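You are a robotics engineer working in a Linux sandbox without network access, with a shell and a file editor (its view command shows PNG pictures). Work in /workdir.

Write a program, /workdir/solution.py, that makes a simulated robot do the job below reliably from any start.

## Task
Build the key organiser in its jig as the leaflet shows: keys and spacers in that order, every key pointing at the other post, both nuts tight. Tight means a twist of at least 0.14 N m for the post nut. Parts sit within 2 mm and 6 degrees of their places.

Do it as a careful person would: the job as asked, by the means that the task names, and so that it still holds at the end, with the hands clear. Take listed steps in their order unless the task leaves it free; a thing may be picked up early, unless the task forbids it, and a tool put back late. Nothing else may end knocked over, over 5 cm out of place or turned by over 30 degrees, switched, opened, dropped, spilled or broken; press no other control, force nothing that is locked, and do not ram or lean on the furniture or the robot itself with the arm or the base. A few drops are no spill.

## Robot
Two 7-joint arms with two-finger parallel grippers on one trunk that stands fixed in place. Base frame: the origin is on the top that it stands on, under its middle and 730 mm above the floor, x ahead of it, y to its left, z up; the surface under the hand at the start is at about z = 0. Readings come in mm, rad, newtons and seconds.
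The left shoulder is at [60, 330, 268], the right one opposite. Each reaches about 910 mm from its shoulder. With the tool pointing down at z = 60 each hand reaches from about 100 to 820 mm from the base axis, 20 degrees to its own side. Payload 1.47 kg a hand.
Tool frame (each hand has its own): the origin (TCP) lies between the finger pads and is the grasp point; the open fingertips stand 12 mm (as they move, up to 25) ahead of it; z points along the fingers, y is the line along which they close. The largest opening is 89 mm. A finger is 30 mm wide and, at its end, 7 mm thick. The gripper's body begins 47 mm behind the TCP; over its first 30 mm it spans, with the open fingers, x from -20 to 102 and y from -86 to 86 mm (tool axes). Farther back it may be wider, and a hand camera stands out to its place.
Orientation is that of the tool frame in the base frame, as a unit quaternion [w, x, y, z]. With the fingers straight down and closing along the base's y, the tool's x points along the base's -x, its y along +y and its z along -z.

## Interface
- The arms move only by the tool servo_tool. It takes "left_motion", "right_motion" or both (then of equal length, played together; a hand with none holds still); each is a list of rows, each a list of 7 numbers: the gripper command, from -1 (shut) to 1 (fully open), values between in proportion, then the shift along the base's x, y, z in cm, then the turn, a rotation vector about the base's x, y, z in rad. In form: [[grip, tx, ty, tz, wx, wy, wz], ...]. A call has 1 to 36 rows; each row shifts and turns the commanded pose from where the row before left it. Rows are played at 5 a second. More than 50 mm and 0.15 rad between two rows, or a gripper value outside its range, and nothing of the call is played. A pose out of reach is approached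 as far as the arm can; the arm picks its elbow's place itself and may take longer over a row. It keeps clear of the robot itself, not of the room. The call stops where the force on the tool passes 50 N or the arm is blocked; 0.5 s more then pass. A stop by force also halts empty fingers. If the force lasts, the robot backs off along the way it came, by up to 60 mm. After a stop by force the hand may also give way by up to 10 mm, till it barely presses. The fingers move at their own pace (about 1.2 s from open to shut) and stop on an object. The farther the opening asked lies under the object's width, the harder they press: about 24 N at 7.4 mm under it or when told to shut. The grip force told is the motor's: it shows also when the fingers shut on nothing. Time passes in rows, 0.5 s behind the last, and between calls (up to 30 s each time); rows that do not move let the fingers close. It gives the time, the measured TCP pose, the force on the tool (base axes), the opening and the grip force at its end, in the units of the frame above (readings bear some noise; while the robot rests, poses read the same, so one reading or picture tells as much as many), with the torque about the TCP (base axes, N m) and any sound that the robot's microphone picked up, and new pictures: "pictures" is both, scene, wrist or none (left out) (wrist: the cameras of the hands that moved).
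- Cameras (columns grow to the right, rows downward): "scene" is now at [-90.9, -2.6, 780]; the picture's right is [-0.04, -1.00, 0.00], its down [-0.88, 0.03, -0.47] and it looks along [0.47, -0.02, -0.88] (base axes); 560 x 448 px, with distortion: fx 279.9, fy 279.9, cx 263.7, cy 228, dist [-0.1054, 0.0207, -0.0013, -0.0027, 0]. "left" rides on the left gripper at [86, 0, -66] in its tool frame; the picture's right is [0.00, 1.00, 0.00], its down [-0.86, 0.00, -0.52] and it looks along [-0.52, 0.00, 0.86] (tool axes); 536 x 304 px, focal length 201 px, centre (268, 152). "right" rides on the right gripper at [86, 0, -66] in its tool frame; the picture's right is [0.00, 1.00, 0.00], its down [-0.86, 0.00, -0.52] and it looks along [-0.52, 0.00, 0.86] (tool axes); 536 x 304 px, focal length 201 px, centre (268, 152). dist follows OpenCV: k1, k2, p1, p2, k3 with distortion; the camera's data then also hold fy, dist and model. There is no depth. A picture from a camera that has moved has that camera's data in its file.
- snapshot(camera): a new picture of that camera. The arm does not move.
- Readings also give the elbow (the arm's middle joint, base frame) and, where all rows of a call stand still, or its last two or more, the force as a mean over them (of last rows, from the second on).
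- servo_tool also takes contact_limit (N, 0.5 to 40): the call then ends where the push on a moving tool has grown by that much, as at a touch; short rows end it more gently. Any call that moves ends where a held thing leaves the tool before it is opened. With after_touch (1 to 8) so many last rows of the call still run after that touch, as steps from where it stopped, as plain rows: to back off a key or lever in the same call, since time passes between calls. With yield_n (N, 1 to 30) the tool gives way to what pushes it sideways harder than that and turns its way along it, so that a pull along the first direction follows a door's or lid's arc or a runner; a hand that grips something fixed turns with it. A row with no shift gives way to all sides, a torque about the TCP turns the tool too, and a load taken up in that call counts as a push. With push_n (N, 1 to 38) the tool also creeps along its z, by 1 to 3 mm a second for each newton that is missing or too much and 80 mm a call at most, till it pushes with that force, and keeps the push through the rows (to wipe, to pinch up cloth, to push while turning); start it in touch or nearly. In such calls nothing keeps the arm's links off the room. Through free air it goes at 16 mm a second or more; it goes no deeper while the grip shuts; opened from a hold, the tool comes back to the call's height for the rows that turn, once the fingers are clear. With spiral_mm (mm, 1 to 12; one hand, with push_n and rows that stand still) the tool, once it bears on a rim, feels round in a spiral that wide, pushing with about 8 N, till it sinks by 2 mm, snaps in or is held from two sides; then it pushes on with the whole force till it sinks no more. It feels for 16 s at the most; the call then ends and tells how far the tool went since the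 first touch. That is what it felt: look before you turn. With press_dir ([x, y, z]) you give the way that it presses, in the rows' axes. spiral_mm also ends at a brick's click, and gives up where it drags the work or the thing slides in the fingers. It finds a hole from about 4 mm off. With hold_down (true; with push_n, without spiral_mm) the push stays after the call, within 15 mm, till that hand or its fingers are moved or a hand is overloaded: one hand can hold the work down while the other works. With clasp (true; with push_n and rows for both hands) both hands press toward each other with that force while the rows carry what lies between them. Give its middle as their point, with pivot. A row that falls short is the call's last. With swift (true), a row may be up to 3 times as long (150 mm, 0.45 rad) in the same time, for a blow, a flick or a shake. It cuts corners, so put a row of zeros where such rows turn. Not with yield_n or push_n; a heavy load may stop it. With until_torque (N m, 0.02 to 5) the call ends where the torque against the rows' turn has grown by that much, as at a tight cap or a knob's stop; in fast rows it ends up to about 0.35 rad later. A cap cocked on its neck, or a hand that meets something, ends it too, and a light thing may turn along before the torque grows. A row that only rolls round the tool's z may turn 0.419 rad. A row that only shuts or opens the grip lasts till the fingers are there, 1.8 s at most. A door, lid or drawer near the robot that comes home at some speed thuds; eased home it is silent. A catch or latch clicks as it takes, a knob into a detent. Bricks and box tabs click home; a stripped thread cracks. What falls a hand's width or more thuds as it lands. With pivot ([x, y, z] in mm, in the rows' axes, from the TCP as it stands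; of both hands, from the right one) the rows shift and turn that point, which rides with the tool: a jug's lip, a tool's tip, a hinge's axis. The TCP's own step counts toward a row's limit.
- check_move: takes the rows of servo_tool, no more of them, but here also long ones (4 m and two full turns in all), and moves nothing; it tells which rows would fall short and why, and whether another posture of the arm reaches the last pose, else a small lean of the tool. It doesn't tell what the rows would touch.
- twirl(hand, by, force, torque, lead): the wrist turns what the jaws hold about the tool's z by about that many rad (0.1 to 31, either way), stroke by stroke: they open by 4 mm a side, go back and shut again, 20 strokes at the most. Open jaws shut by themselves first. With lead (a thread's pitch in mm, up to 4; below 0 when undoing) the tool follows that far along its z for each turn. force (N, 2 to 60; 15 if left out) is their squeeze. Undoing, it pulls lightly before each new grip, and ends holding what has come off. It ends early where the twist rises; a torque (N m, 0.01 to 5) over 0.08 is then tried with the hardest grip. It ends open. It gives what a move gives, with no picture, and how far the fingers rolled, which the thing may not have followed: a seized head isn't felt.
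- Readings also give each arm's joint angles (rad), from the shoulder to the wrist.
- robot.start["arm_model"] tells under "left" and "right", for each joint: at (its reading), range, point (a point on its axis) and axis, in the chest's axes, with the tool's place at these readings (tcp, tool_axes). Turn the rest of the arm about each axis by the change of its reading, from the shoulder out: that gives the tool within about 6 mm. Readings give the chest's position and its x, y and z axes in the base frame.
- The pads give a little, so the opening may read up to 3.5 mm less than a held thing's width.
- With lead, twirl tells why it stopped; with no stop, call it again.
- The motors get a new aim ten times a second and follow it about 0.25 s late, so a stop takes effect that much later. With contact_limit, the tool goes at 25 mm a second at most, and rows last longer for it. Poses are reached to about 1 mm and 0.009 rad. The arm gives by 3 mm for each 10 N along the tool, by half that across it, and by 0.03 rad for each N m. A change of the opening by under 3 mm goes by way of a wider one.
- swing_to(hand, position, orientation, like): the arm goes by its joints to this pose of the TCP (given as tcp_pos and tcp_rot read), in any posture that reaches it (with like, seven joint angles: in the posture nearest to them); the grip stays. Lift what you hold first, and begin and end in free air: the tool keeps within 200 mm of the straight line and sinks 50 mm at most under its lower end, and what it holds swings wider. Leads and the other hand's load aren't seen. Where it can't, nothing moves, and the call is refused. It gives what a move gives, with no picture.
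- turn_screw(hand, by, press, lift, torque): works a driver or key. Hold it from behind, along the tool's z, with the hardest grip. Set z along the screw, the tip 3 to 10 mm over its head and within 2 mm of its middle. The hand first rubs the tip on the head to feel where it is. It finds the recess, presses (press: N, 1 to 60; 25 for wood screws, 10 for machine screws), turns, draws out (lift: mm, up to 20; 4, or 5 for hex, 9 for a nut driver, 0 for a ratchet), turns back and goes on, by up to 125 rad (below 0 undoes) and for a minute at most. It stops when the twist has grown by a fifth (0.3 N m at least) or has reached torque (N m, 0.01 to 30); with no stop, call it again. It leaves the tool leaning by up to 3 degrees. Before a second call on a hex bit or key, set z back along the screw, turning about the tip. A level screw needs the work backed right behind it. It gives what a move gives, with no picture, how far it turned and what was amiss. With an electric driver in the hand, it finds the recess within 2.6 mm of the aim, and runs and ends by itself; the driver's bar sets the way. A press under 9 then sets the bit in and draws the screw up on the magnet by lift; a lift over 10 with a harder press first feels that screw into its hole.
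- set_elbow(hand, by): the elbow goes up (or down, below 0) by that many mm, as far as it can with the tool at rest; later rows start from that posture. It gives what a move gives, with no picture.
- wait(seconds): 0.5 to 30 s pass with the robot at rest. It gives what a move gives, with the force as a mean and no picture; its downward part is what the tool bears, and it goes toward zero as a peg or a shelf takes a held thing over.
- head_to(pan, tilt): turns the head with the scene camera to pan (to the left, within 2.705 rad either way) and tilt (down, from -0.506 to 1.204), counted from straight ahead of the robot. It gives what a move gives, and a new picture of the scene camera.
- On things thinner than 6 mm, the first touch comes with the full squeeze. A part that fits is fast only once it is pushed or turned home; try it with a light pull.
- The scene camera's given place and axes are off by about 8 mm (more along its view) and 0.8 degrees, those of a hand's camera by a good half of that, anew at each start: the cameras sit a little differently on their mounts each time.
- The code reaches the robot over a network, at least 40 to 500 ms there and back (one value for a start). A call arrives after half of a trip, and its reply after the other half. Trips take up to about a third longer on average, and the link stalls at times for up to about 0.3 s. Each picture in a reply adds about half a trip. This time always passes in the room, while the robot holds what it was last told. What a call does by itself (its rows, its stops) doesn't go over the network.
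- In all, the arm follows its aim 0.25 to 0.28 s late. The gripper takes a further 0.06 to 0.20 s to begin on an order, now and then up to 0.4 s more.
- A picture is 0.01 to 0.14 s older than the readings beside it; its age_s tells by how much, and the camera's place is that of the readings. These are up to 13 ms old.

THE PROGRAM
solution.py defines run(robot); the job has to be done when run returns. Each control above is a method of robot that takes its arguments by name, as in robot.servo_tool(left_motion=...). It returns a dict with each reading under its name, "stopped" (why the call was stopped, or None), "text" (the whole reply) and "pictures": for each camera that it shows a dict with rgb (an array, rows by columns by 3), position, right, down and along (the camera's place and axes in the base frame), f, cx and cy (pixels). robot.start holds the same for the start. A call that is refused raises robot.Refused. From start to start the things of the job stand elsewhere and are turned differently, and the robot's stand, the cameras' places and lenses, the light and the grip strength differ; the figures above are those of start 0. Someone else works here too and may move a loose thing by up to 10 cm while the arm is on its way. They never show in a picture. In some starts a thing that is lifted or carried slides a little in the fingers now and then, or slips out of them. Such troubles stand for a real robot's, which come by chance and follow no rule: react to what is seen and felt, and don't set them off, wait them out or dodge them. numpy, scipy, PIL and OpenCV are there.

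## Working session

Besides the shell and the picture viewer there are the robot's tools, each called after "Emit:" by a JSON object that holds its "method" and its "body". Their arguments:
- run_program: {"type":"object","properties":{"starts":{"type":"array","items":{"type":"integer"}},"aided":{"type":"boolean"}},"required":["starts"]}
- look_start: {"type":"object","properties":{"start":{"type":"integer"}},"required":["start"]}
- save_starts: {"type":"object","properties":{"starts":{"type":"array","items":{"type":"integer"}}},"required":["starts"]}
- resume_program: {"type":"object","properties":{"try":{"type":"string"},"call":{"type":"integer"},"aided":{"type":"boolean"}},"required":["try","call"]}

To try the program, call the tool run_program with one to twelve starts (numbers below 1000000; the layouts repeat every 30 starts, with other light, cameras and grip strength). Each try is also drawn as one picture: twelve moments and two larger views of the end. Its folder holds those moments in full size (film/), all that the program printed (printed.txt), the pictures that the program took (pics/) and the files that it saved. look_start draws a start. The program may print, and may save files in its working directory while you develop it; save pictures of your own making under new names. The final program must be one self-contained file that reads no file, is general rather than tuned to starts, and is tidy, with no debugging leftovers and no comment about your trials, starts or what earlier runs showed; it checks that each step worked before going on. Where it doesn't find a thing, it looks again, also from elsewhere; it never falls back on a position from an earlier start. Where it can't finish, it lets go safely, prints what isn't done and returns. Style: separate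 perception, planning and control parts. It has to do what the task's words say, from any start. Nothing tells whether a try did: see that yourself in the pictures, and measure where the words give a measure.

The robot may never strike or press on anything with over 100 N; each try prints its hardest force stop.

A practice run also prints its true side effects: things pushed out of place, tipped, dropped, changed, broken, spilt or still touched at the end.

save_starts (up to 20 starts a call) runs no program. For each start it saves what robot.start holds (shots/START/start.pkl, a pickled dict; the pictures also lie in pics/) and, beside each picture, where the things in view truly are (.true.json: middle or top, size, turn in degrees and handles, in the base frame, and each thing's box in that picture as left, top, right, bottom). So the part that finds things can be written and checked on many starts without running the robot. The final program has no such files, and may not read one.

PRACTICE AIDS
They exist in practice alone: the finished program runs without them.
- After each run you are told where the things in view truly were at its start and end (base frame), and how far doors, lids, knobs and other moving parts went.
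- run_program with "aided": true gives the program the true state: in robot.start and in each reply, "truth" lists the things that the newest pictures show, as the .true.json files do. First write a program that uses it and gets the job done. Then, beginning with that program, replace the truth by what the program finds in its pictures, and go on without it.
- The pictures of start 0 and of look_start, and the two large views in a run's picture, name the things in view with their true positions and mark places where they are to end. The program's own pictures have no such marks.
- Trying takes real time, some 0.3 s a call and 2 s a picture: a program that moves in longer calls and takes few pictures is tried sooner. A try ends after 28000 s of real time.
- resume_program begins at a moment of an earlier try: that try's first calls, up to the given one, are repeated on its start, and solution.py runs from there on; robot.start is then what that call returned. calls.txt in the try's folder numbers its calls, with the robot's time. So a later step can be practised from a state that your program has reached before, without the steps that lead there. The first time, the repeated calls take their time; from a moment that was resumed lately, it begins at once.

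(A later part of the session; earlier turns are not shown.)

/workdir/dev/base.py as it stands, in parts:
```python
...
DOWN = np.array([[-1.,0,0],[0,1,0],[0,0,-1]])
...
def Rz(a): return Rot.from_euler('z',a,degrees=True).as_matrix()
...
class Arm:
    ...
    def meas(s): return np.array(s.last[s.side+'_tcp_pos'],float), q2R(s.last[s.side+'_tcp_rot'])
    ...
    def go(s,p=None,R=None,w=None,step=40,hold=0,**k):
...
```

View /workdir/view/a.png

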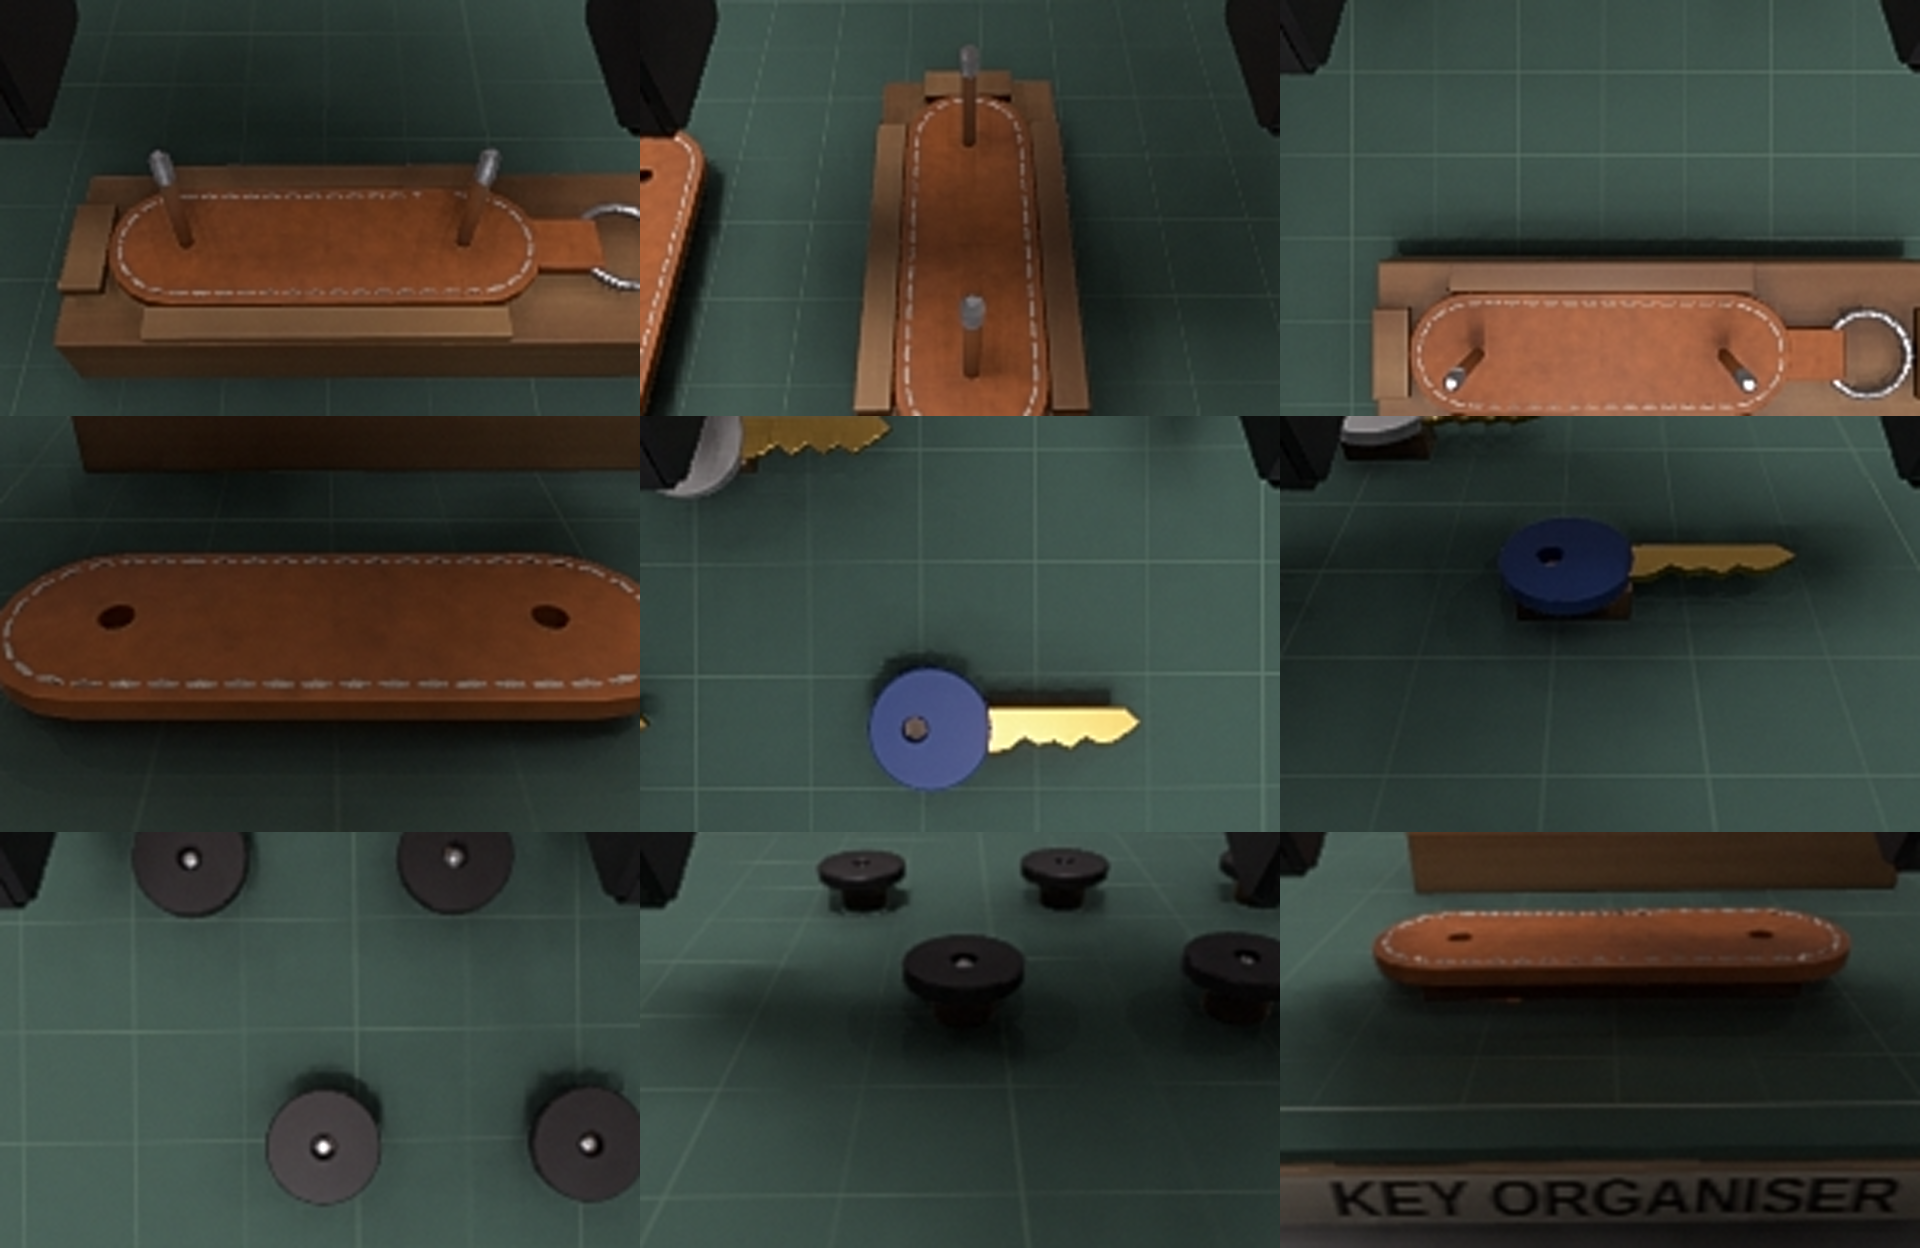

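```bash
cd /workdir; cat > dev/vis.py <<'E'
import numpy as np, cv2
from scipy.spatial.transform import Rotation as Rot
from scipy import ndimage as ndi
from scipy.optimize import least_squares
def camR(p):
    M=np.stack([p['right'],p['down'],p['along']],1).astype(float)
    u,_,v=np.linalg.svd(M); return u@v
def proj(X,c,R,p):
    Y=(X-c)@R
    return np.stack([p['f']*Y[...,0]/Y[...,2]+p['cx'],p['f']*Y[...,1]/Y[...,2]+p['cy']],-1),Y[...,2]
def samp(im,uv):
    return cv2.remap(im,uv[...,0].astype(np.float32),uv[...,1].astype(np.float32),cv2.INTER_CUBIC,borderMode=cv2.BORDER_CONSTANT)
def ortho(p,c,R,x0,x1,y0,y1,z,res):
    xs=np.arange(x1,x0,-res); ys=np.arange(y1,y0,-res)
    X=np.stack([*np.meshgrid(xs,ys,indexing='ij'),np.full((len(xs),len(ys)),z)],-1)
    uv,d=proj(X,c,R,p); uv[d<1]=-100
    return samp(p['rgb'],uv)
E
python3 - <<'E'
import pickle,numpy as np,sys
sys.path.insert(0,'dev')
from vis import *
P=pickle.load(open('runs/006_start0/pics.pkl','rb'))
o=[]
for i in (2,11):
    p=P[i]
    im=ortho(p,p['position'],camR(p),190,510,46-360,46+360,15,0.5)
    o.append(np.clip(im*1.6,0,255).astype(np.uint8))
cv2.imwrite('view/a.png',np.vstack(o)[:,:,::-1])
E
```

```text
(no output)
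```

View /workdir/view/a.png

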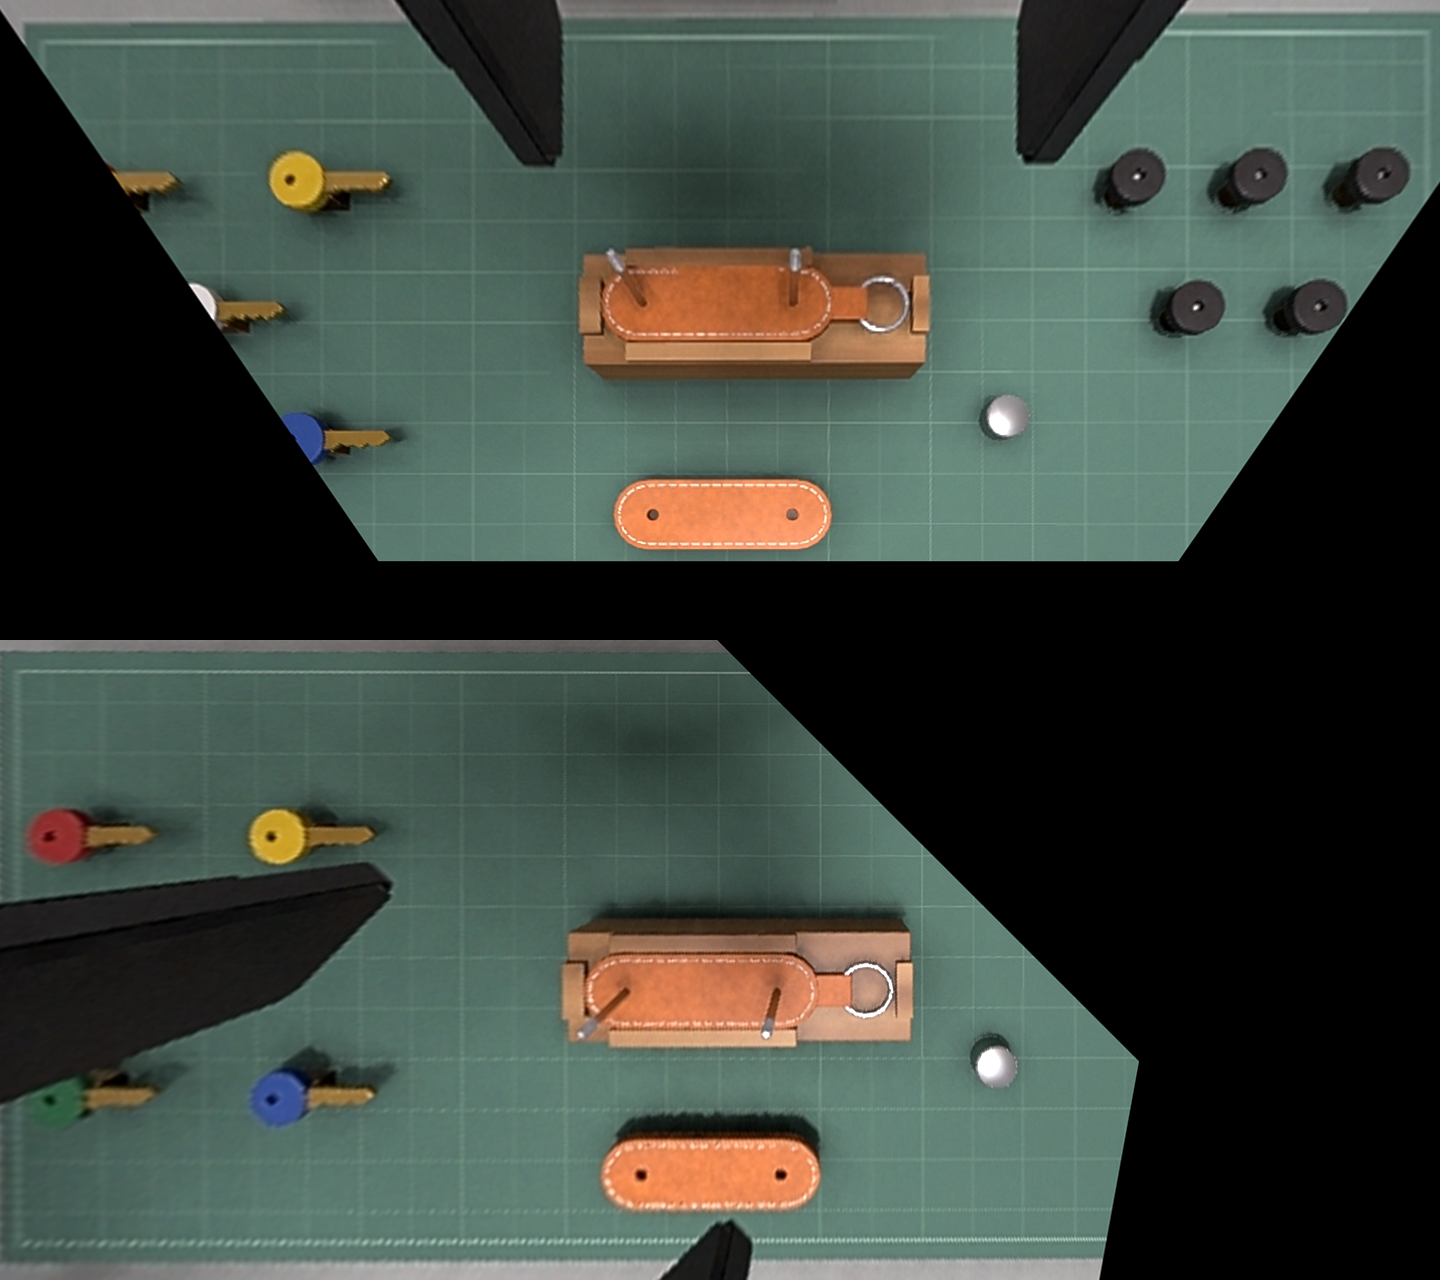

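```bash
cd /workdir; cat >> dev/vis.py <<'E'
def green(rgb):
    f=cv2.GaussianBlur(rgb.astype(np.float32),(0,0),1.0)
    return (f[...,1]>1.15*f[...,0])&(f[...,1]>1.02*f[...,2])&(f[...,1]>25)
def grid_pts(step=4.):
    P=[];D=[]
    for x in np.arange(-125,126,25.):
        for y in np.arange(-330,331,step):
            if abs((y+12.5)%25-12.5)>3: P.append((x,y,0));D.append((0,1,0))
    for y in np.arange(-325,326,25.):
        for x in np.arange(-132,133,step):
            if abs((x+12.5)%25-12.5)>3: P.append((x,y,0));D.append((1,0,0))
    return np.array(P,float),np.array(D,float)
GP,GD=grid_pts()
def grid_meas(p,c,R,B,rng,off=0.0):
    g=np.log(p['rgb'].astype(np.float32).mean(2)+5)
    m=ndi.binary_erosion(green(p['rgb']),iterations=2)
    X=GP+B
    uv,d=proj(X,c,R,p); uv2,_=proj(X+GD,c,R,p)
    N=np.cross(GD,[0,0,1]); uv3,_=proj(X+N,c,R,p)
    t=uv2-uv; t/=np.linalg.norm(t,axis=1)[:,None]; n=np.stack([-t[:,1],t[:,0]],1)
    sc=np.abs(((uv3-uv)*n).sum(1))
    H,W=g.shape
    ok=(d>20)&(uv[:,0]>8)&(uv[:,0]<W-8)&(uv[:,1]>8)&(uv[:,1]<H-8)&(sc>0.55)
    X,uv,t,n,sc=X[ok],uv[ok],t[ok],n[ok],sc[ok]
    ok=m[uv[:,1].round().astype(int),uv[:,0].round().astype(int)]
    X,uv,t,n,sc=X[ok],uv[ok],t[ok],n[ok],sc[ok]
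    s=np.arange(-rng-2,rng+2.01,0.25)
    prof=np.mean([samp(g,uv[:,None]+s[None,:,None]*n[:,None]+a*t[:,None]+off) for a in (-2,-1,0,1,2)],0)
    prof=ndi.gaussian_filter1d(prof,2,axis=1)
    r=prof[:,8:-8]-np.maximum(prof[:,:-16],prof[:,16:])*0.3-0.35*(prof[:,:-16]+prof[:,16:])
    r2=prof[:,8:-8]-0.5*(prof[:,:-16]+prof[:,16:])
    k=np.clip(r.argmax(1),2,r.shape[1]-3); i=np.arange(len(k))
    a,b,cc=r2[i,k-2],r2[i,k],r2[i,k+2]
    dd=s[8:-8][k]+0.5*np.clip(0.5*(a-cc)/np.minimum(a-2*b+cc,-1e-6),-1,1)
    ok=(r[i,k]>0.015)&(np.abs(dd)<rng-0.3)
    return X[ok],(uv+dd[:,None]*n)[ok],n[ok]
def grid_fit(p,c,R,B,rngs=(7,4,2,1.5)):
    for rng in rngs:
        X,u,n=grid_meas(p,c,R,B,rng)
        def res(v): return ((proj(X,c+v[:3],Rot.from_rotvec(v[3:]*0.01).as_matrix()@R,p)[0]-u)*n).sum(1)
        s=least_squares(res,np.zeros(6),loss='cauchy',f_scale=rng/5)
        c=c+s.x[:3]; R=Rot.from_rotvec(s.x[3:]*0.01).as_matrix()@R
    return c,R,len(X),np.median(np.abs(res(s.x)))
E
python3 - <<'E'
import pickle,numpy as np,sys
sys.path.insert(0,'dev')
from vis import *
P=pickle.load(open('runs/006_start0/pics.pkl','rb'))
B=np.array([350,46,15.])
np.set_printoptions(suppress=True,precision=2,linewidth=200)
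for i,p in enumerate(P):
    p['cx']-=0.5;p['cy']-=0.5
    c0,R0=p['position'],camR(p)
    c,R,n,e=grid_fit(p,c0,R0,B)
    t,Rt=p['tcp']
    p['c'],p['R']=c,R
    print(i,p['side'][0],n,round(e,3),'vs cam',R0.T@(c-c0),Rot.from_matrix(R0.T@R).as_rotvec()*1000,'vs tcp',Rt.T@(c-t),'given',Rt.T@(c0-t))
pickle.dump(P,open('dev/p6.pkl','wb'))
E
```

```text
0 l 1059 0.22 vs cam [ 2.12 -0.73  3.93] [0.61 5.17 3.53] vs tcp [ 84.72   1.81 -61.98] given [ 86.13  -0.3  -65.73]
1 l 950 0.209 vs cam [ 2.28 -0.25  4.02] [-0.01  4.73  3.54] vs tcp [ 84.57   2.01 -61.95] given [ 86.43  -0.27 -65.53]
2 l 1244 0.198 vs cam [ 2.1  -0.4   3.94] [0.01 4.88 3.19] vs tcp [ 84.61   1.7  -62.12] given [ 86.3  -0.4 -65.7]
3 l 918 0.114 vs cam [1.92 0.19 4.19] [0.18 3.88 2.15] vs tcp [ 84.47   1.65 -62.27] given [ 86.78  -0.28 -65.76]
4 l 873 0.116 vs cam [2.03 0.12 4.25] [0.3  4.06 2.03] vs tcp [ 84.27   1.69 -62.38] given [ 86.57  -0.35 -65.96]
5 l 999 0.102 vs cam [1.87 0.03 3.77] [0.03 4.33 2.03] vs tcp [ 84.53   1.46 -62.55] given [ 86.5   -0.42 -65.76]
6 l 700 0.082 vs cam [1.4  0.7  3.91] [2.15 3.77 2.84] vs tcp [ 84.59   1.03 -62.34] given [ 87.21  -0.37 -65.33]
7 l 687 0.087 vs cam [1.42 0.32 4.03] [2.35 3.36 2.48] vs tcp [ 84.36   1.36 -62.54] given [ 86.71  -0.07 -65.82]
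8 l 863 0.111 vs cam [1.13 0.63 3.92] [2.27 3.66 2.87] vs tcp [ 84.34   1.08 -62.87] given [ 86.9   -0.06 -65.9 ]
9 l 888 0.134 vs cam [ 1.01 -0.12  3.9 ] [2.8  3.49 3.11] vs tcp [ 84.86   0.98 -62.17] given [ 86.78  -0.04 -65.57]
10 l 802 0.138 vs cam [1.22 0.07 4.47] [2.48 2.64 2.81] vs tcp [ 84.46   1.32 -62.21] given [ 86.83   0.1  -66.  ]
11 l 955 0.124 vs cam [ 0.63 -0.03  3.89] [2.54 3.59 3.27] vs tcp [ 84.73   0.78 -62.61] given [ 86.71   0.15 -65.96]
12 l 1026 0.203 vs cam [ 0.84 -0.56  3.97] [2.58 2.9  2.89] vs tcp [ 85.12   1.34 -61.92] given [ 86.7    0.49 -65.6 ]
13 l 820 0.191 vs cam [ 0.98 -0.53  4.02] [2.72 2.95 2.7 ] vs tcp [ 84.77   1.16 -62.09] given [ 86.4    0.16 -65.8 ]
14 l 1295 0.179 vs cam [ 0.92 -0.73  3.73] [3.43 3.33 2.49] vs tcp [ 85.1    1.4  -62.23] given [ 86.4    0.47 -65.8 ]
15 l 716 0.093 vs cam [ 1.65 -0.49  3.33] [4.34 4.76 3.58] vs tcp [ 84.68   2.05 -62.55] given [ 85.99   0.41 -65.66]
16 l 635 0.089 vs cam [ 1.99 -0.61  3.55] [4.12 4.68 3.38] vs tcp [ 84.87   2.09 -62.5 ] given [ 86.19   0.11 -65.86]
17 l 856 0.102 vs cam [ 1.54 -0.58  3.15] [5.03 4.65 3.48] vs tcp [ 85.04   1.74 -62.66] given [ 86.19   0.2  -65.66]
18 l 1400 0.234 vs cam [2.08 0.04 3.75] [1.94 5.44 3.41] vs tcp [ 84.37   1.9  -62.78] given [ 86.35  -0.18 -65.98]
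19 l 583 0.153 vs cam [ 2.16 -0.1   4.32] [1.05 4.3  3.6 ] vs tcp [ 84.65   2.15 -62.17] given [ 86.79  -0.   -65.92]
20 l 399 0.165 vs cam [ 2.17 -0.44  3.98] [0.28 3.94 3.47] vs tcp [ 84.78   2.07 -62.08] given [ 86.45  -0.1  -65.71]
21 l 760 0.185 vs cam [ 2.48 -0.7   4.15] [0.53 5.63 3.95] vs tcp [ 84.9    2.14 -61.93] given [ 86.44  -0.33 -65.85]
22 l 728 0.203 vs cam [ 2.8  -0.51  4.  ] [1.06 3.75 2.97] vs tcp [ 84.83   2.43 -61.99] given [ 86.46  -0.36 -65.68]
23 l 596 0.173 vs cam [ 2.71 -0.47  4.  ] [0.3  4.34 3.44] vs tcp [ 84.74   2.6  -61.89] given [ 86.4   -0.1  -65.56]
24 l 705 0.142 vs cam [1.98 1.01 4.07] [3.07 1.85 2.9 ] vs tcp [ 83.74   2.12 -62.66] given [ 86.71   0.14 -65.63]
25 l 570 0.106 vs cam [1.75 0.81 4.45] [2.79 2.2  2.65] vs tcp [ 83.77   1.87 -62.32] given [ 86.77   0.12 -65.71]
26 r 717 0.197 vs cam [-0.65 -0.55  3.47] [-1.64  4.09  9.14] vs tcp [ 85.53  -0.51 -63.47] given [ 86.86   0.14 -66.72]
27 r 420 0.205 vs cam [-0.43 -1.66  3.23] [-4.02  2.67  9.69] vs tcp [ 85.7   -0.23 -63.3 ] given [ 85.94   0.21 -66.92]
28 r 649 0.101 vs cam [-0.01 -0.64  3.31] [0.78 3.36 9.28] vs tcp [ 85.24   0.2  -63.66] given [ 86.41   0.22 -66.82]
29 r 845 0.194 vs cam [-0.36 -1.42  3.11] [-4.03  1.58  9.51] vs tcp [ 85.91  -0.5  -63.11] given [ 86.3   -0.13 -66.5 ]
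30 r 194 0.176 vs cam [ 0.11 -2.07  2.88] [-1.93  2.44  9.12] vs tcp [ 85.95   0.2  -63.63] given [ 85.66   0.1  -67.17]
```

```bash
cd /workdir; python3 - <<'E'
import pickle,numpy as np,sys
sys.path.insert(0,'dev')
from vis import *
P=pickle.load(open('dev/p6.pkl','rb'))
B=np.array([350,46,15.])
np.set_printoptions(suppress=True,precision=2,linewidth=200)
P=[p for p in P if p['side']=='left']
M=[grid_meas(p,p['c'],p['R'],B,1.5) for p in P]
# intrinsics: per-image free poses + shared f,cx,cy
def res(v):
    out=[]
    for i,(p,(X,u,n)) in enumerate(zip(P,M)):
        w=v[3+6*i:9+6*i]; q=dict(f=p['f']+v[0],cx=p['cx']+v[1],cy=p['cy']+v[2])
        out.append(((proj(X,p['c']+w[:3],Rot.from_rotvec(w[3:]*.01).as_matrix()@p['R'],q)[0]-u)*n).sum(1))
    return np.concatenate(out)
s=least_squares(res,np.zeros(3+6*len(P)),loss='cauchy',f_scale=.3,max_nfev=8)
print('intr',s.x[:3])
rv=lambda w:Rot.from_rotvec(w).as_matrix()
for name in ('cam','tcp'):
    T=[(p['position'],camR(p)) if name=='cam' else p['tcp'] for p in P]
    X0=(T[0][1].T@(P[0]['c']-T[0][0]),T[0][1].T@P[0]['R'])
    def res2(v):
        o=[]
        for p,(t,R) in zip(P,T):
            c=t+R@(X0[0]+v[:3]); Rc=R@X0[1]@rv(v[3:6]*1e-3)
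            Rb=rv(v[9:12]*1e-3); c=B+Rb@(c-B)+v[6:9]; Rc=Rb@Rc
            pt=p['c']+p['R']@[0,25,122]
            o.append(np.r_[c+Rc@[0,25,122]-pt,Rot.from_matrix(Rc@p['R'].T).as_rotvec()*100])
        return np.array(o)
    s2=least_squares(lambda v:res2(v).ravel(),np.zeros(12))
    r=res2(s2.x); print(name,'X',X0[0]+s2.x[:3],'base',s2.x[6:],'rms',r.std(0)); 
    if name=='cam': print(r)
d=np.array([p['position']-p['tcp'][1]@[86.5,0,-65.8]-p['tcp'][0] for p in P]); print(d.T)
E
```

```text
intr [2.4  0.07 0.96]
cam X [ 1.66 -0.24  3.77] base [ 0.31  0.84 -0.08  0.42 -1.24  1.05] rms [0.2  0.21 0.22 0.09 0.07 0.04]
[[ 0.42  0.14  0.17 -0.07  0.04 -0.02]
 [-0.1   0.06 -0.02 -0.03  0.1   0.01]
 [ 0.06  0.16 -0.07 -0.03  0.1  -0.03]
 [-0.06  0.02 -0.12 -0.06  0.07 -0.07]
 [ 0.03 -0.04 -0.   -0.05  0.06 -0.09]
 [ 0.16  0.25 -0.41 -0.09  0.06 -0.1 ]
 [ 0.02 -0.08 -0.46  0.03 -0.08 -0.  ]
 [-0.01  0.19 -0.15  0.05 -0.02 -0.01]
 [-0.29 -0.01 -0.37  0.04 -0.07  0.  ]
 [-0.13  0.27  0.01  0.04 -0.05  0.03]
 [ 0.3  -0.02  0.35 -0.05 -0.01  0.05]
 [-0.38 -0.05 -0.03  0.03 -0.08  0.04]
 [ 0.04 -0.07  0.28 -0.07 -0.09  0.05]
 [ 0.1   0.06  0.29 -0.08 -0.08  0.03]
 [-0.39  0.07  0.26 -0.06 -0.01 -0.01]
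 [ 0.09  0.18 -0.15 -0.16 -0.05  0.01]
 [-0.21  0.22  0.09 -0.14 -0.06 -0.  ]
 [ 0.16 -0.1  -0.23 -0.23 -0.06  0.01]
 [-0.1   0.2  -0.03 -0.14 -0.09  0.04]
 [-0.36  0.2  -0.04  0.04 -0.    0.02]
 [ 0.12  0.2  -0.08  0.07  0.07  0.05]
 [ 0.11 -0.31  0.35 -0.13  0.05 -0.01]
 [ 0.2  -0.37  0.18  0.03 -0.    0.  ]
 [-0.04 -0.38  0.07  0.03  0.07  0.01]
 [ 0.21 -0.42 -0.16  0.12  0.08  0.06]
 [ 0.02 -0.38  0.27  0.09  0.05  0.03]]
tcp X [ 84.73   1.71 -62.55] base [ 0.2   0.38 -0.25 -0.25  0.02  1.04] rms [0.19 0.24 0.21 0.09 0.11 0.11]
[[ 0.37  0.07  0.2  -0.    0.2   0.3   0.37  0.07  0.06  0.23  0.17  0.04  0.2  -0.1  -0.1   0.41  0.11  0.2   0.22 -0.32  0.09  0.06 -0.03  0.16 -0.14 -0.12]
 [-0.3  -0.27 -0.4  -0.4  -0.3  -0.3  -0.71 -0.21 -0.4  -0.17 -0.31 -0.25 -0.49 -0.16 -0.47 -0.51 -0.31 -0.31 -0.18 -0.01 -0.1  -0.33 -0.36 -0.1  -0.24 -0.28]
 [-0.07 -0.27 -0.1  -0.04  0.16 -0.04 -0.48  0.02  0.1  -0.23  0.2   0.16 -0.2   0.    0.   -0.14  0.06 -0.14  0.07 -0.02 -0.06  0.05 -0.12 -0.2  -0.13 -0.04]]
```

```bash
cd /workdir; cat > dev/ba.py <<'E'
import pickle,numpy as np,sys
sys.path.insert(0,'dev')
from vis import *
P=pickle.load(open('dev/p6.pkl','rb'))
B=np.array([350,46,15.])
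np.set_printoptions(suppress=True,precision=2,linewidth=200)
P=[p for p in P if p['side']=='left']
M=[grid_meas(p,p['c'],p['R'],B,1.5) for p in P]
rv=lambda w:Rot.from_rotvec(w).as_matrix()
IX=[]
for X,u,n in M:
    d=X-B; isx=np.abs((d[:,0]+12.5)%25-12.5)<.1
    IX.append((isx,np.where(isx,np.round(d[:,0]/25)+5,np.round(d[:,1]/25)+13+11).astype(int)))
def pr(X,c,R,p,k):
    Y=(X-c)@R; x=Y[:,:2]/Y[:,2:]; r2=(x*x).sum(1)[:,None]
    x=x*(1+k[3]*.01*r2)
    return x*[p['f']+k[0],p['f']+k[0]+k[4]]+[p['cx']+k[1],p['cy']+k[2]]
def res(v):
    out=[];k=v[:5];lo=v[5:43]
    for i,(p,(X,u,n)) in enumerate(zip(P,M)):
        w=v[43+6*i:49+6*i]; isx,j=IX[i]
        Xo=X+np.stack([isx*lo[j],~isx*lo[j],0*j],1)
        out.append(((pr(Xo,p['c']+w[:3],rv(w[3:]*.01)@p['R'],p,k)-u)*n).sum(1))
    return np.concatenate(out+[lo*.5])
s=least_squares(res,np.zeros(43+6*len(P)),loss='soft_l1',f_scale=.2,max_nfev=12)
print('intr',s.x[:5],'med',np.median(np.abs(res(s.x)))); print('xlines',s.x[5:16]);print('ylines',s.x[16:43])
for i,p in enumerate(P):
    w=s.x[43+6*i:49+6*i]; p['c']=p['c']+w[:3]; p['R']=rv(w[3:]*.01)@p['R']; p['k']=s.x[:5]
pickle.dump(P,open('dev/p6b.pkl','wb'))
for name in ('cam','tcp'):
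    T=[(p['position'],camR(p)) if name=='cam' else p['tcp'] for p in P]
    X0=(T[0][1].T@(P[0]['c']-T[0][0]),T[0][1].T@P[0]['R'])
    def res2(v):
        o=[]
        for p,(t,R) in zip(P,T):
            c=t+R@(X0[0]+v[:3]); Rc=R@X0[1]@rv(v[3:6]*1e-3)
            Rb=rv(v[9:12]*1e-3); c=B+Rb@(c-B)+v[6:9]; Rc=Rb@Rc
            pt=p['c']+p['R']@[0,25,122]
            o.append(np.r_[c+Rc@[0,25,122]-pt,Rot.from_matrix(Rc@p['R'].T).as_rotvec()*100])
        return np.array(o)
    s2=least_squares(lambda v:res2(v).ravel(),np.zeros(12))
    r=res2(s2.x); print(name,'X',X0[0]+s2.x[:3],'base',s2.x[6:],'rms',r.std(0)); 
    print(r[:,:3].T)
E
time python3 dev/ba.py
```

```text
intr [ 0.16  0.01  0.31  0.   -0.04] med 0.10353967620019827
xlines [ 0.41  0.3   0.17  0.17  0.06 -0.03 -0.05 -0.15 -0.27 -0.31 -0.43]
ylines [ 0.87  0.5  -0.01 -0.47  0.02 -0.33 -0.69  0.22 -0.26 -0.13 -0.21 -0.1   0.15 -0.23  0.19 -0.18 -0.03 -0.08  0.1   0.15 -0.25  0.42 -0.01  0.07  0.04  0.14  0.29]
cam X [ 1.6  -0.07  3.92] base [ 0.3   0.76  0.02  0.66 -1.21  0.2 ] rms [0.15 0.24 0.21 0.04 0.04 0.02]
[[ 0.4  -0.09 -0.03 -0.21 -0.01  0.03 -0.02 -0.08 -0.2  -0.03  0.26 -0.16  0.09 -0.   -0.23  0.13 -0.17  0.11 -0.08 -0.2   0.02  0.08  0.2   0.    0.17  0.03]
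 [ 0.13  0.03  0.22  0.11 -0.07  0.29  0.01  0.11  0.16  0.36  0.08  0.03 -0.11  0.05  0.03  0.07  0.2  -0.23  0.14  0.21  0.31 -0.4  -0.4  -0.42 -0.38 -0.5 ]
 [-0.03 -0.17 -0.38 -0.1   0.05 -0.41 -0.23  0.09 -0.13  0.09  0.43 -0.04  0.05  0.1  -0.02  0.11  0.32  0.06 -0.18 -0.2  -0.14  0.2   0.09  0.02 -0.03  0.47]]
tcp X [ 84.51   1.65 -62.5 ] base [ 0.2   0.3  -0.15 -0.02  0.05  0.19] rms [0.14 0.26 0.18 0.07 0.1  0.1 ]
[[ 0.02 -0.17  0.    0.02 -0.02 -0.05 -0.28 -0.12 -0.21 -0.05  0.12 -0.2   0.04  0.13 -0.01 -0.02 -0.03  0.16 -0.08  0.11 -0.01  0.15  0.42 -0.15  0.18  0.04]
 [ 0.17  0.07  0.34  0.17 -0.08  0.32  0.32 -0.05  0.32  0.1  -0.02 -0.04  0.14  0.08  0.09  0.17  0.09 -0.02  0.12  0.07  0.02 -0.37 -0.38 -0.61 -0.43 -0.59]
 [-0.03  0.   -0.14  0.07 -0.01 -0.24  0.17  0.03 -0.21  0.06  0.14 -0.28 -0.01 -0.03 -0.23  0.15  0.16 -0.12 -0.39 -0.14  0.24  0.18  0.04  0.2   0.02  0.36]]
real	0m8.051s
user	0m9.453s
sys	0m0.941s
```

```bash
cd /workdir; python3 - <<'E'
import pickle,numpy as np,sys
sys.path.insert(0,'dev')
from vis import *
P=pickle.load(open('dev/p6b.pkl','rb'))
def O(i,x,y,z,hx,hy,res=0.1,circ=()):
    p=P[i]; im=ortho(p,p['c'],p['R'],x-hx,x+hx,y-hy,y+hy,z,res)
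    im=np.clip(im*1.4,0,255).astype(np.uint8).copy()
    for cx,cy,r in circ:
        cv2.circle(im,(int((y+hy-cy)/res*8),int((x+hx-cx)/res*8)),int(r/res*8),(0,255,255),1,cv2.LINE_AA,3)
    return im
ky=228+15
a=np.hstack([O(22,290,228,27,16,32,circ=[(290,ky,12.5),(290,ky+3,2.5),(290,228-27.5,0.3)]),O(24,290,228,27,16,32,circ=[(290,ky,12.5),(290,ky+3,2.5)]),O(25,290,228,27,16,32,circ=[(290,ky,12.5),(290,ky+3,2.5)])])
C=[(255,46+32,2.5),(255,46-32,2.5),(255,46+34,16),(255,46-34,16)]
b=np.hstack([O(2,255,46,27,20,56,.125,C),O(20,255,46,27,20,56,.125,C)])
def V(i,y,ax):
    p=P[i]; zs=np.arange(75,33,-.1); us=np.arange(-8,8,.1)
    Z,U=np.meshgrid(zs,us,indexing='ij')
    X=np.stack([345+U*(ax==0),y+U*(ax==1),Z],-1)
    im=np.clip(samp(p['rgb'],proj(X,p['c'],p['R'],p)[0])*1.6,0,255).astype(np.uint8)
    for z in (69,62,38): cv2.line(im,(0,int((75-z)*10)),(40,int((75-z)*10)),(0,255,255),1)
    for u in (60,100): cv2.line(im,(u,0),(u,40),(0,255,255),1); cv2.line(im,(u,380),(u,420),(0,255,255),1)
    return im
c=np.hstack([V(19,78,1),V(19,14,1),V(20,78,1),V(20,14,1),V(6,78,0),V(6,14,0),V(15,78,0),V(15,14,0),V(12,78,1),V(12,14,1),V(1,78,1),V(1,14,1)])
W=1920
pad=lambda m:cv2.copyMakeBorder(m,0,0,0,W-m.shape[1],0)
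cv2.imwrite('view/a.png',np.vstack([pad(a),pad(b),pad(c)])[:,:,::-1])
E
```

```text
(no output)
```

View /workdir/view/a.png

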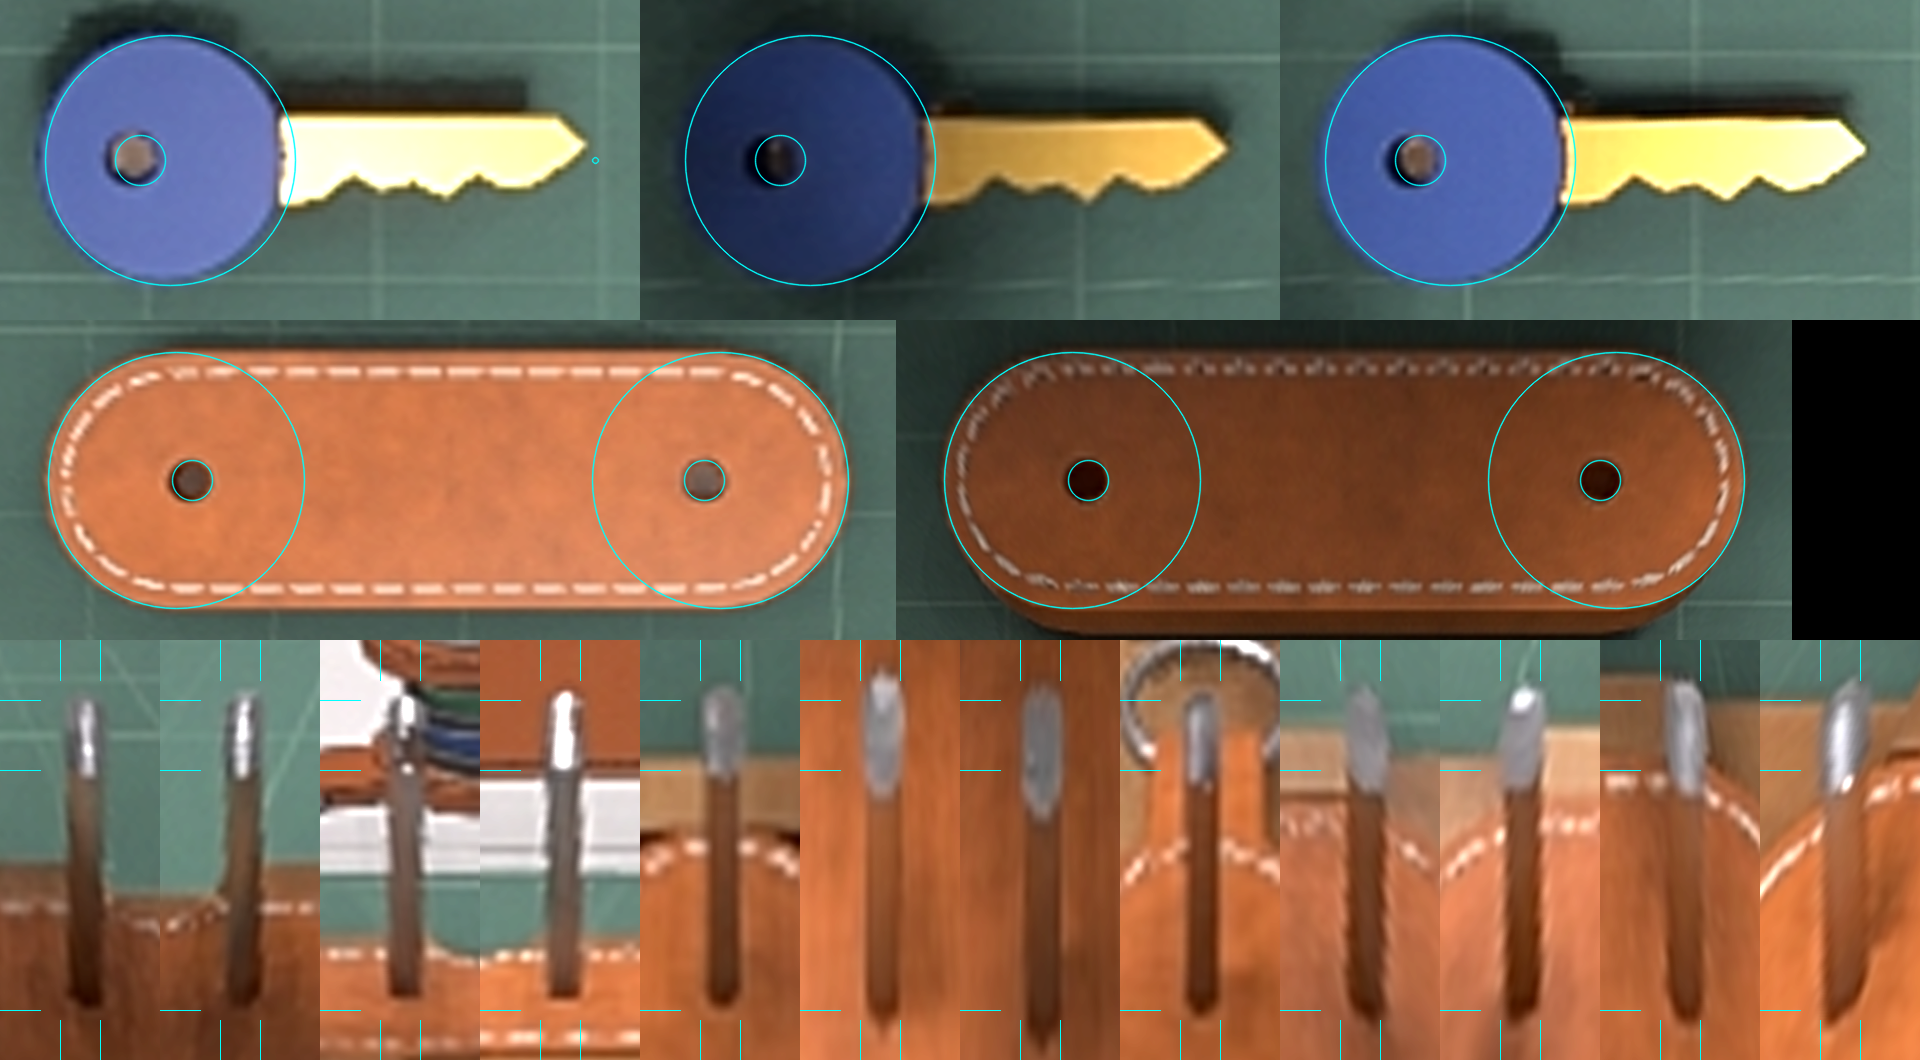

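```bash
cd /workdir; cat > dev/e4.py <<'E'
def st(A,tag=''):
    p,R=A.meas(); r=A.last; s=A.side
    print(tag,'p',p,'err',np.round(p-A.p,1),'F',r[s+'_force'],'T',r[s+'_ft_torque'],'w',r[s+'_grip_width'],r[s+'_finger_force'],(r['stopped'] or '')[:60],r.get('sound',''))
def settle(A,p,tol=0.35,n=8):
    p=np.array(p,float); A.go(p)
    for i in range(n):
        e=p-A.meas()[0]
        if np.linalg.norm(e[:2])<tol and abs(e[2])<0.7: break
        A.go(A.p+0.6*e)
    return i
pics=[]
def shot(A):
    r=A.r.snapshot(camera=A.side); d=dict(r['pictures'][A.side]); d['tcp']=A.meas(); d['side']=A.side; pics.append(d)
    pickle.dump(pics,open('pics.pkl','wb'))
def run(robot):
    L=Arm(robot,'left'); Rr=Arm(robot,'right')
    Rr.go([300,-330,300])
    R=Rz(90)@DOWN
    K=np.array([409.8,343.2,47.0]); P=np.array([344.8,77.7-3,0])
    L.go(K+[0,0,30],R,w=36)
    print(settle(L,K)); st(L,'at'); shot(L)
    L.go(w=0); st(L,'shut'); shot(L)
    L.go(K+[0,0,55]); st(L,'lift'); shot(L)
    L.go(P+[0,0,110]); shot(L)
    for off in ([0,0],[0.8,0],[1.5,0],[0,1.5],[0,-1.5],[2.2,0],[0,3]):
        T=P+[*off,69.3+23.8+1.5]
        n=settle(L,T); st(L,'over %s %d'%(off,n))
        r=L.go(L.p-[0,0,8],step=1,contact_limit=4); st(L,'  down')
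        shot(L)
        L.go(T+[0,0,3],step=3); st(L,'  up')
    shot(L)
    T=P+[0,0,69.3+23.8+1.5]
    settle(L,T); r=L.go(L.p-[0,0,8],step=1,contact_limit=4); st(L,'  down')
    r=L.go([L.p[0],L.p[1],60],step=3,contact_limit=6); st(L,'  down'); shot(L)
    L.go(w=33); st(L,'open'); shot(L)
    L.go(L.p+[0,0,45]); shot(L)
    print(robot.snapshot(camera='left').keys())
E
cat dev/base.py dev/e4.py > solution.py
```

```text
(no output)
```

Emit:
{"method": "run_program", "body": {"starts": [0], "aided": true}}

```text
start 0: the program ran to its end; ended at 101 s after 90 calls; force stops 0; side effects: none; picture: runs/007_start0/film.png
truly, at the start (base frame, mm): house key middle [410.0, 328.0, 25.0], turned -90.0 degrees; key spacer middle [410.0, -144.0, 25.0], turned -90.0 degrees; house key middle [290.0, 228.0, 25.0], turned -90.0 degrees; key spacer middle [410.0, -199.0, 25.0], turned -90.0 degrees; house key middle [410.0, 228.0, 25.0], turned -90.0 degrees; key spacer middle [410.0, -254.0, 25.0], turned -90.0 degrees; house key middle [290.0, 328.0, 25.0], turned -90.0 degrees; key spacer middle [350.0, -171.0, 25.0], turned -90.0 degrees; house key middle [350.0, 278.0, 25.0], turned -90.0 degrees; key spacer middle [350.0, -226.0, 25.0], turned -90.0 degrees; organiser cover middle [255.0, 46.0, 25.0], turned -90.0 degrees; post nut middle [301.0, -87.0, 20.0], turned -14.0 degrees; post nut middle [172.0, -214.0, 5.0], turned -161.0 degrees; key organiser leaflet middle [630.0, 54.0, 133.0], turned -91.0 degrees; organiser back middle [345.0, 29.0, 52.0], turned -90.0 degrees; key organiser work board middle [350.0, 46.0, 19.0], turned -90.0 degrees
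truly, at the end (base frame, mm): house key middle [345.0, 60.0, 41.0], turned -90.0 degrees; key spacer middle [410.0, -144.0, 25.0], turned -90.0 degrees; house key middle [290.0, 228.0, 25.0], turned -90.0 degrees; key spacer middle [410.0, -199.0, 25.0], turned -90.0 degrees; house key middle [410.0, 228.0, 25.0], turned -90.0 degrees; key spacer middle [410.0, -254.0, 25.0], turned -90.0 degrees; house key middle [290.0, 328.0, 25.0], turned -90.0 degrees; key spacer middle [350.0, -171.0, 25.0], turned -90.0 degrees; house key middle [350.0, 278.0, 25.0], turned -90.0 degrees; key spacer middle [350.0, -226.0, 25.0], turned -90.0 degrees; organiser cover middle [255.0, 46.0, 25.0], turned -90.0 degrees; post nut middle [301.0, -87.0, 20.0], turned -14.0 degrees; post nut middle [172.0, -214.0, 5.0], turned -161.0 degrees; organiser back middle [345.0, 29.0, 52.0], turned -90.0 degrees; key organiser work board middle [350.0, 46.0, 19.0], turned -90.0 degrees; key organiser leaflet middle [630.0, 54.0, 133.0], turned -91.0 degrees
n p [346.3  73.8  92.7] err [0. 0. 0.] F [0.1, 0.6, 0.3] T [0.01, 0.01, -0.02] w 24.9 24.3 stopped in row 4 (left hand): the force on the tool changed  
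  up p [345.2  75.5  97. ] err [-0.4  0.8 -0.6] F [-0.5, -0.4, -1.3] T [-0.03, 0.0, -0.01] w 24.9 23.6  
over [1.5, 0] 2 p [346.4  74.9  93.9] err [-0.4  1.2 -0.4] F [-0.5, -0.1, 0.1] T [0.01, -0.02, -0.03] w 24.9 23.5  
  down p [346.8  73.9  92.7] err [0. 0. 0.] F [-0.6, 0.2, 0.6] T [0.01, 0.03, -0.01] w 24.9 23.8 stopped in row 4 (left hand): the force on the tool changed  
  up p [345.2  74.8  98.5] err [-1.1  0.1  0.9] F [0.5, 0.3, 0.5] T [0.0, 0.0, 0.0] w 24.9 24.1  
over [0, 1.5] 3 p [345.   76.4  94.1] err [-0.2  0.4 -0.3] F [-0.5, 0.1, 0.7] T [0.04, -0.01, 0.03] w 24.9 23.5  
  down p [344.3  76.   86.5] err [-0.9 -0.   0.1] F [0.2, 0.1, -0.3] T [-0.02, 0.02, -0.01] w 24.9 24.3  
  up p [344.3  77.1  97. ] err [-0.5  0.9 -0.6] F [-0.1, 0.2, -0.3] T [-0.05, 0.0, -0.01] w 24.9 23.3  
over [0, -1.5] 7 p [344.9  73.9  94.4] err [-0.4  0.9 -0.3] F [-0.2, 0.7, -0.5] T [-0.02, -0.01, -0.02] w 24.9 23.9  
  down p [345.2  73.7  92.7] err [0. 0. 0.] F [-1.2, -0.1, 1.1] T [0.01, 0.02, 0.01] w 24.9 24.0 stopped in row 4 (left hand): the force on the tool changed  
  up p [344.6  72.4  97.3] err [-0.2 -0.8 -0.3] F [-0.5, 0.4, 0.6] T [0.0, 0.0, -0.02] w 24.9 23.7  
over [2.2, 0] 7 p [346.3  74.7  94.4] err [-0.2 -0.2  0.9] F [0.6, 0.1, -0.6] T [0.02, 0.0, 0.0] w 24.9 24.2  
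  down p [345.7  73.3  92.5] err [0. 0. 0.] F [0.7, 0.4, 0.3] T [-0.01, -0.02, -0.02] w 24.9 23.5 stopped in row 4 (left hand): the force on the tool changed  
  up p [346.6  74.8  97.2] err [-0.4  0.1 -0.4] F [0.7, 0.5, -0.2] T [0.02, -0.01, 0.04] w 24.9 24.2  
over [0, 3] 0 p [345.1  77.7  94.6] err [0.3 0.  0. ] F [0.1, -0.4, 0.1] T [0.01, 0.01, 0.04] w 24.9 23.7  
  down p [346.   78.2  92.6] err [0. 0. 0.] F [-0.6, -0.1, 0.2] T [0.0, -0.02, 0.0] w 24.9 23.3 stopped in row 6 (left hand): the force on the tool changed  
  up p [343.8  78.3  97.2] err [-1.   0.6 -0.4] F [0.3, 1.3, 0.2] T [0.03, -0.01, -0.04] w 24.9 24.5  
  down p [344.5  74.5  86.3] err [-0.8  0.3 -0.7] F [-0.2, 2.0, 0.8] T [0.05, 0.01, -0.02] w 24.9 23.2  
  down p [344.6  74.8  64.2] err [0. 0. 0.] F [-0.4, -0.4, 0.7] T [-0.01, 0.02, 0.0] w 24.9 23.7 stopped in row 9 (left hand): the force on the tool changed  
open p [344.8  74.8  64.2] err [0.2 0.  0. ] F [0.1, 0.9, 0.2] T [-0.02, -0.02, 0.02] w 33.0 0.1  
dict_keys(['stopped', 'text', 'taken', 'truth', 'pictures'])
```

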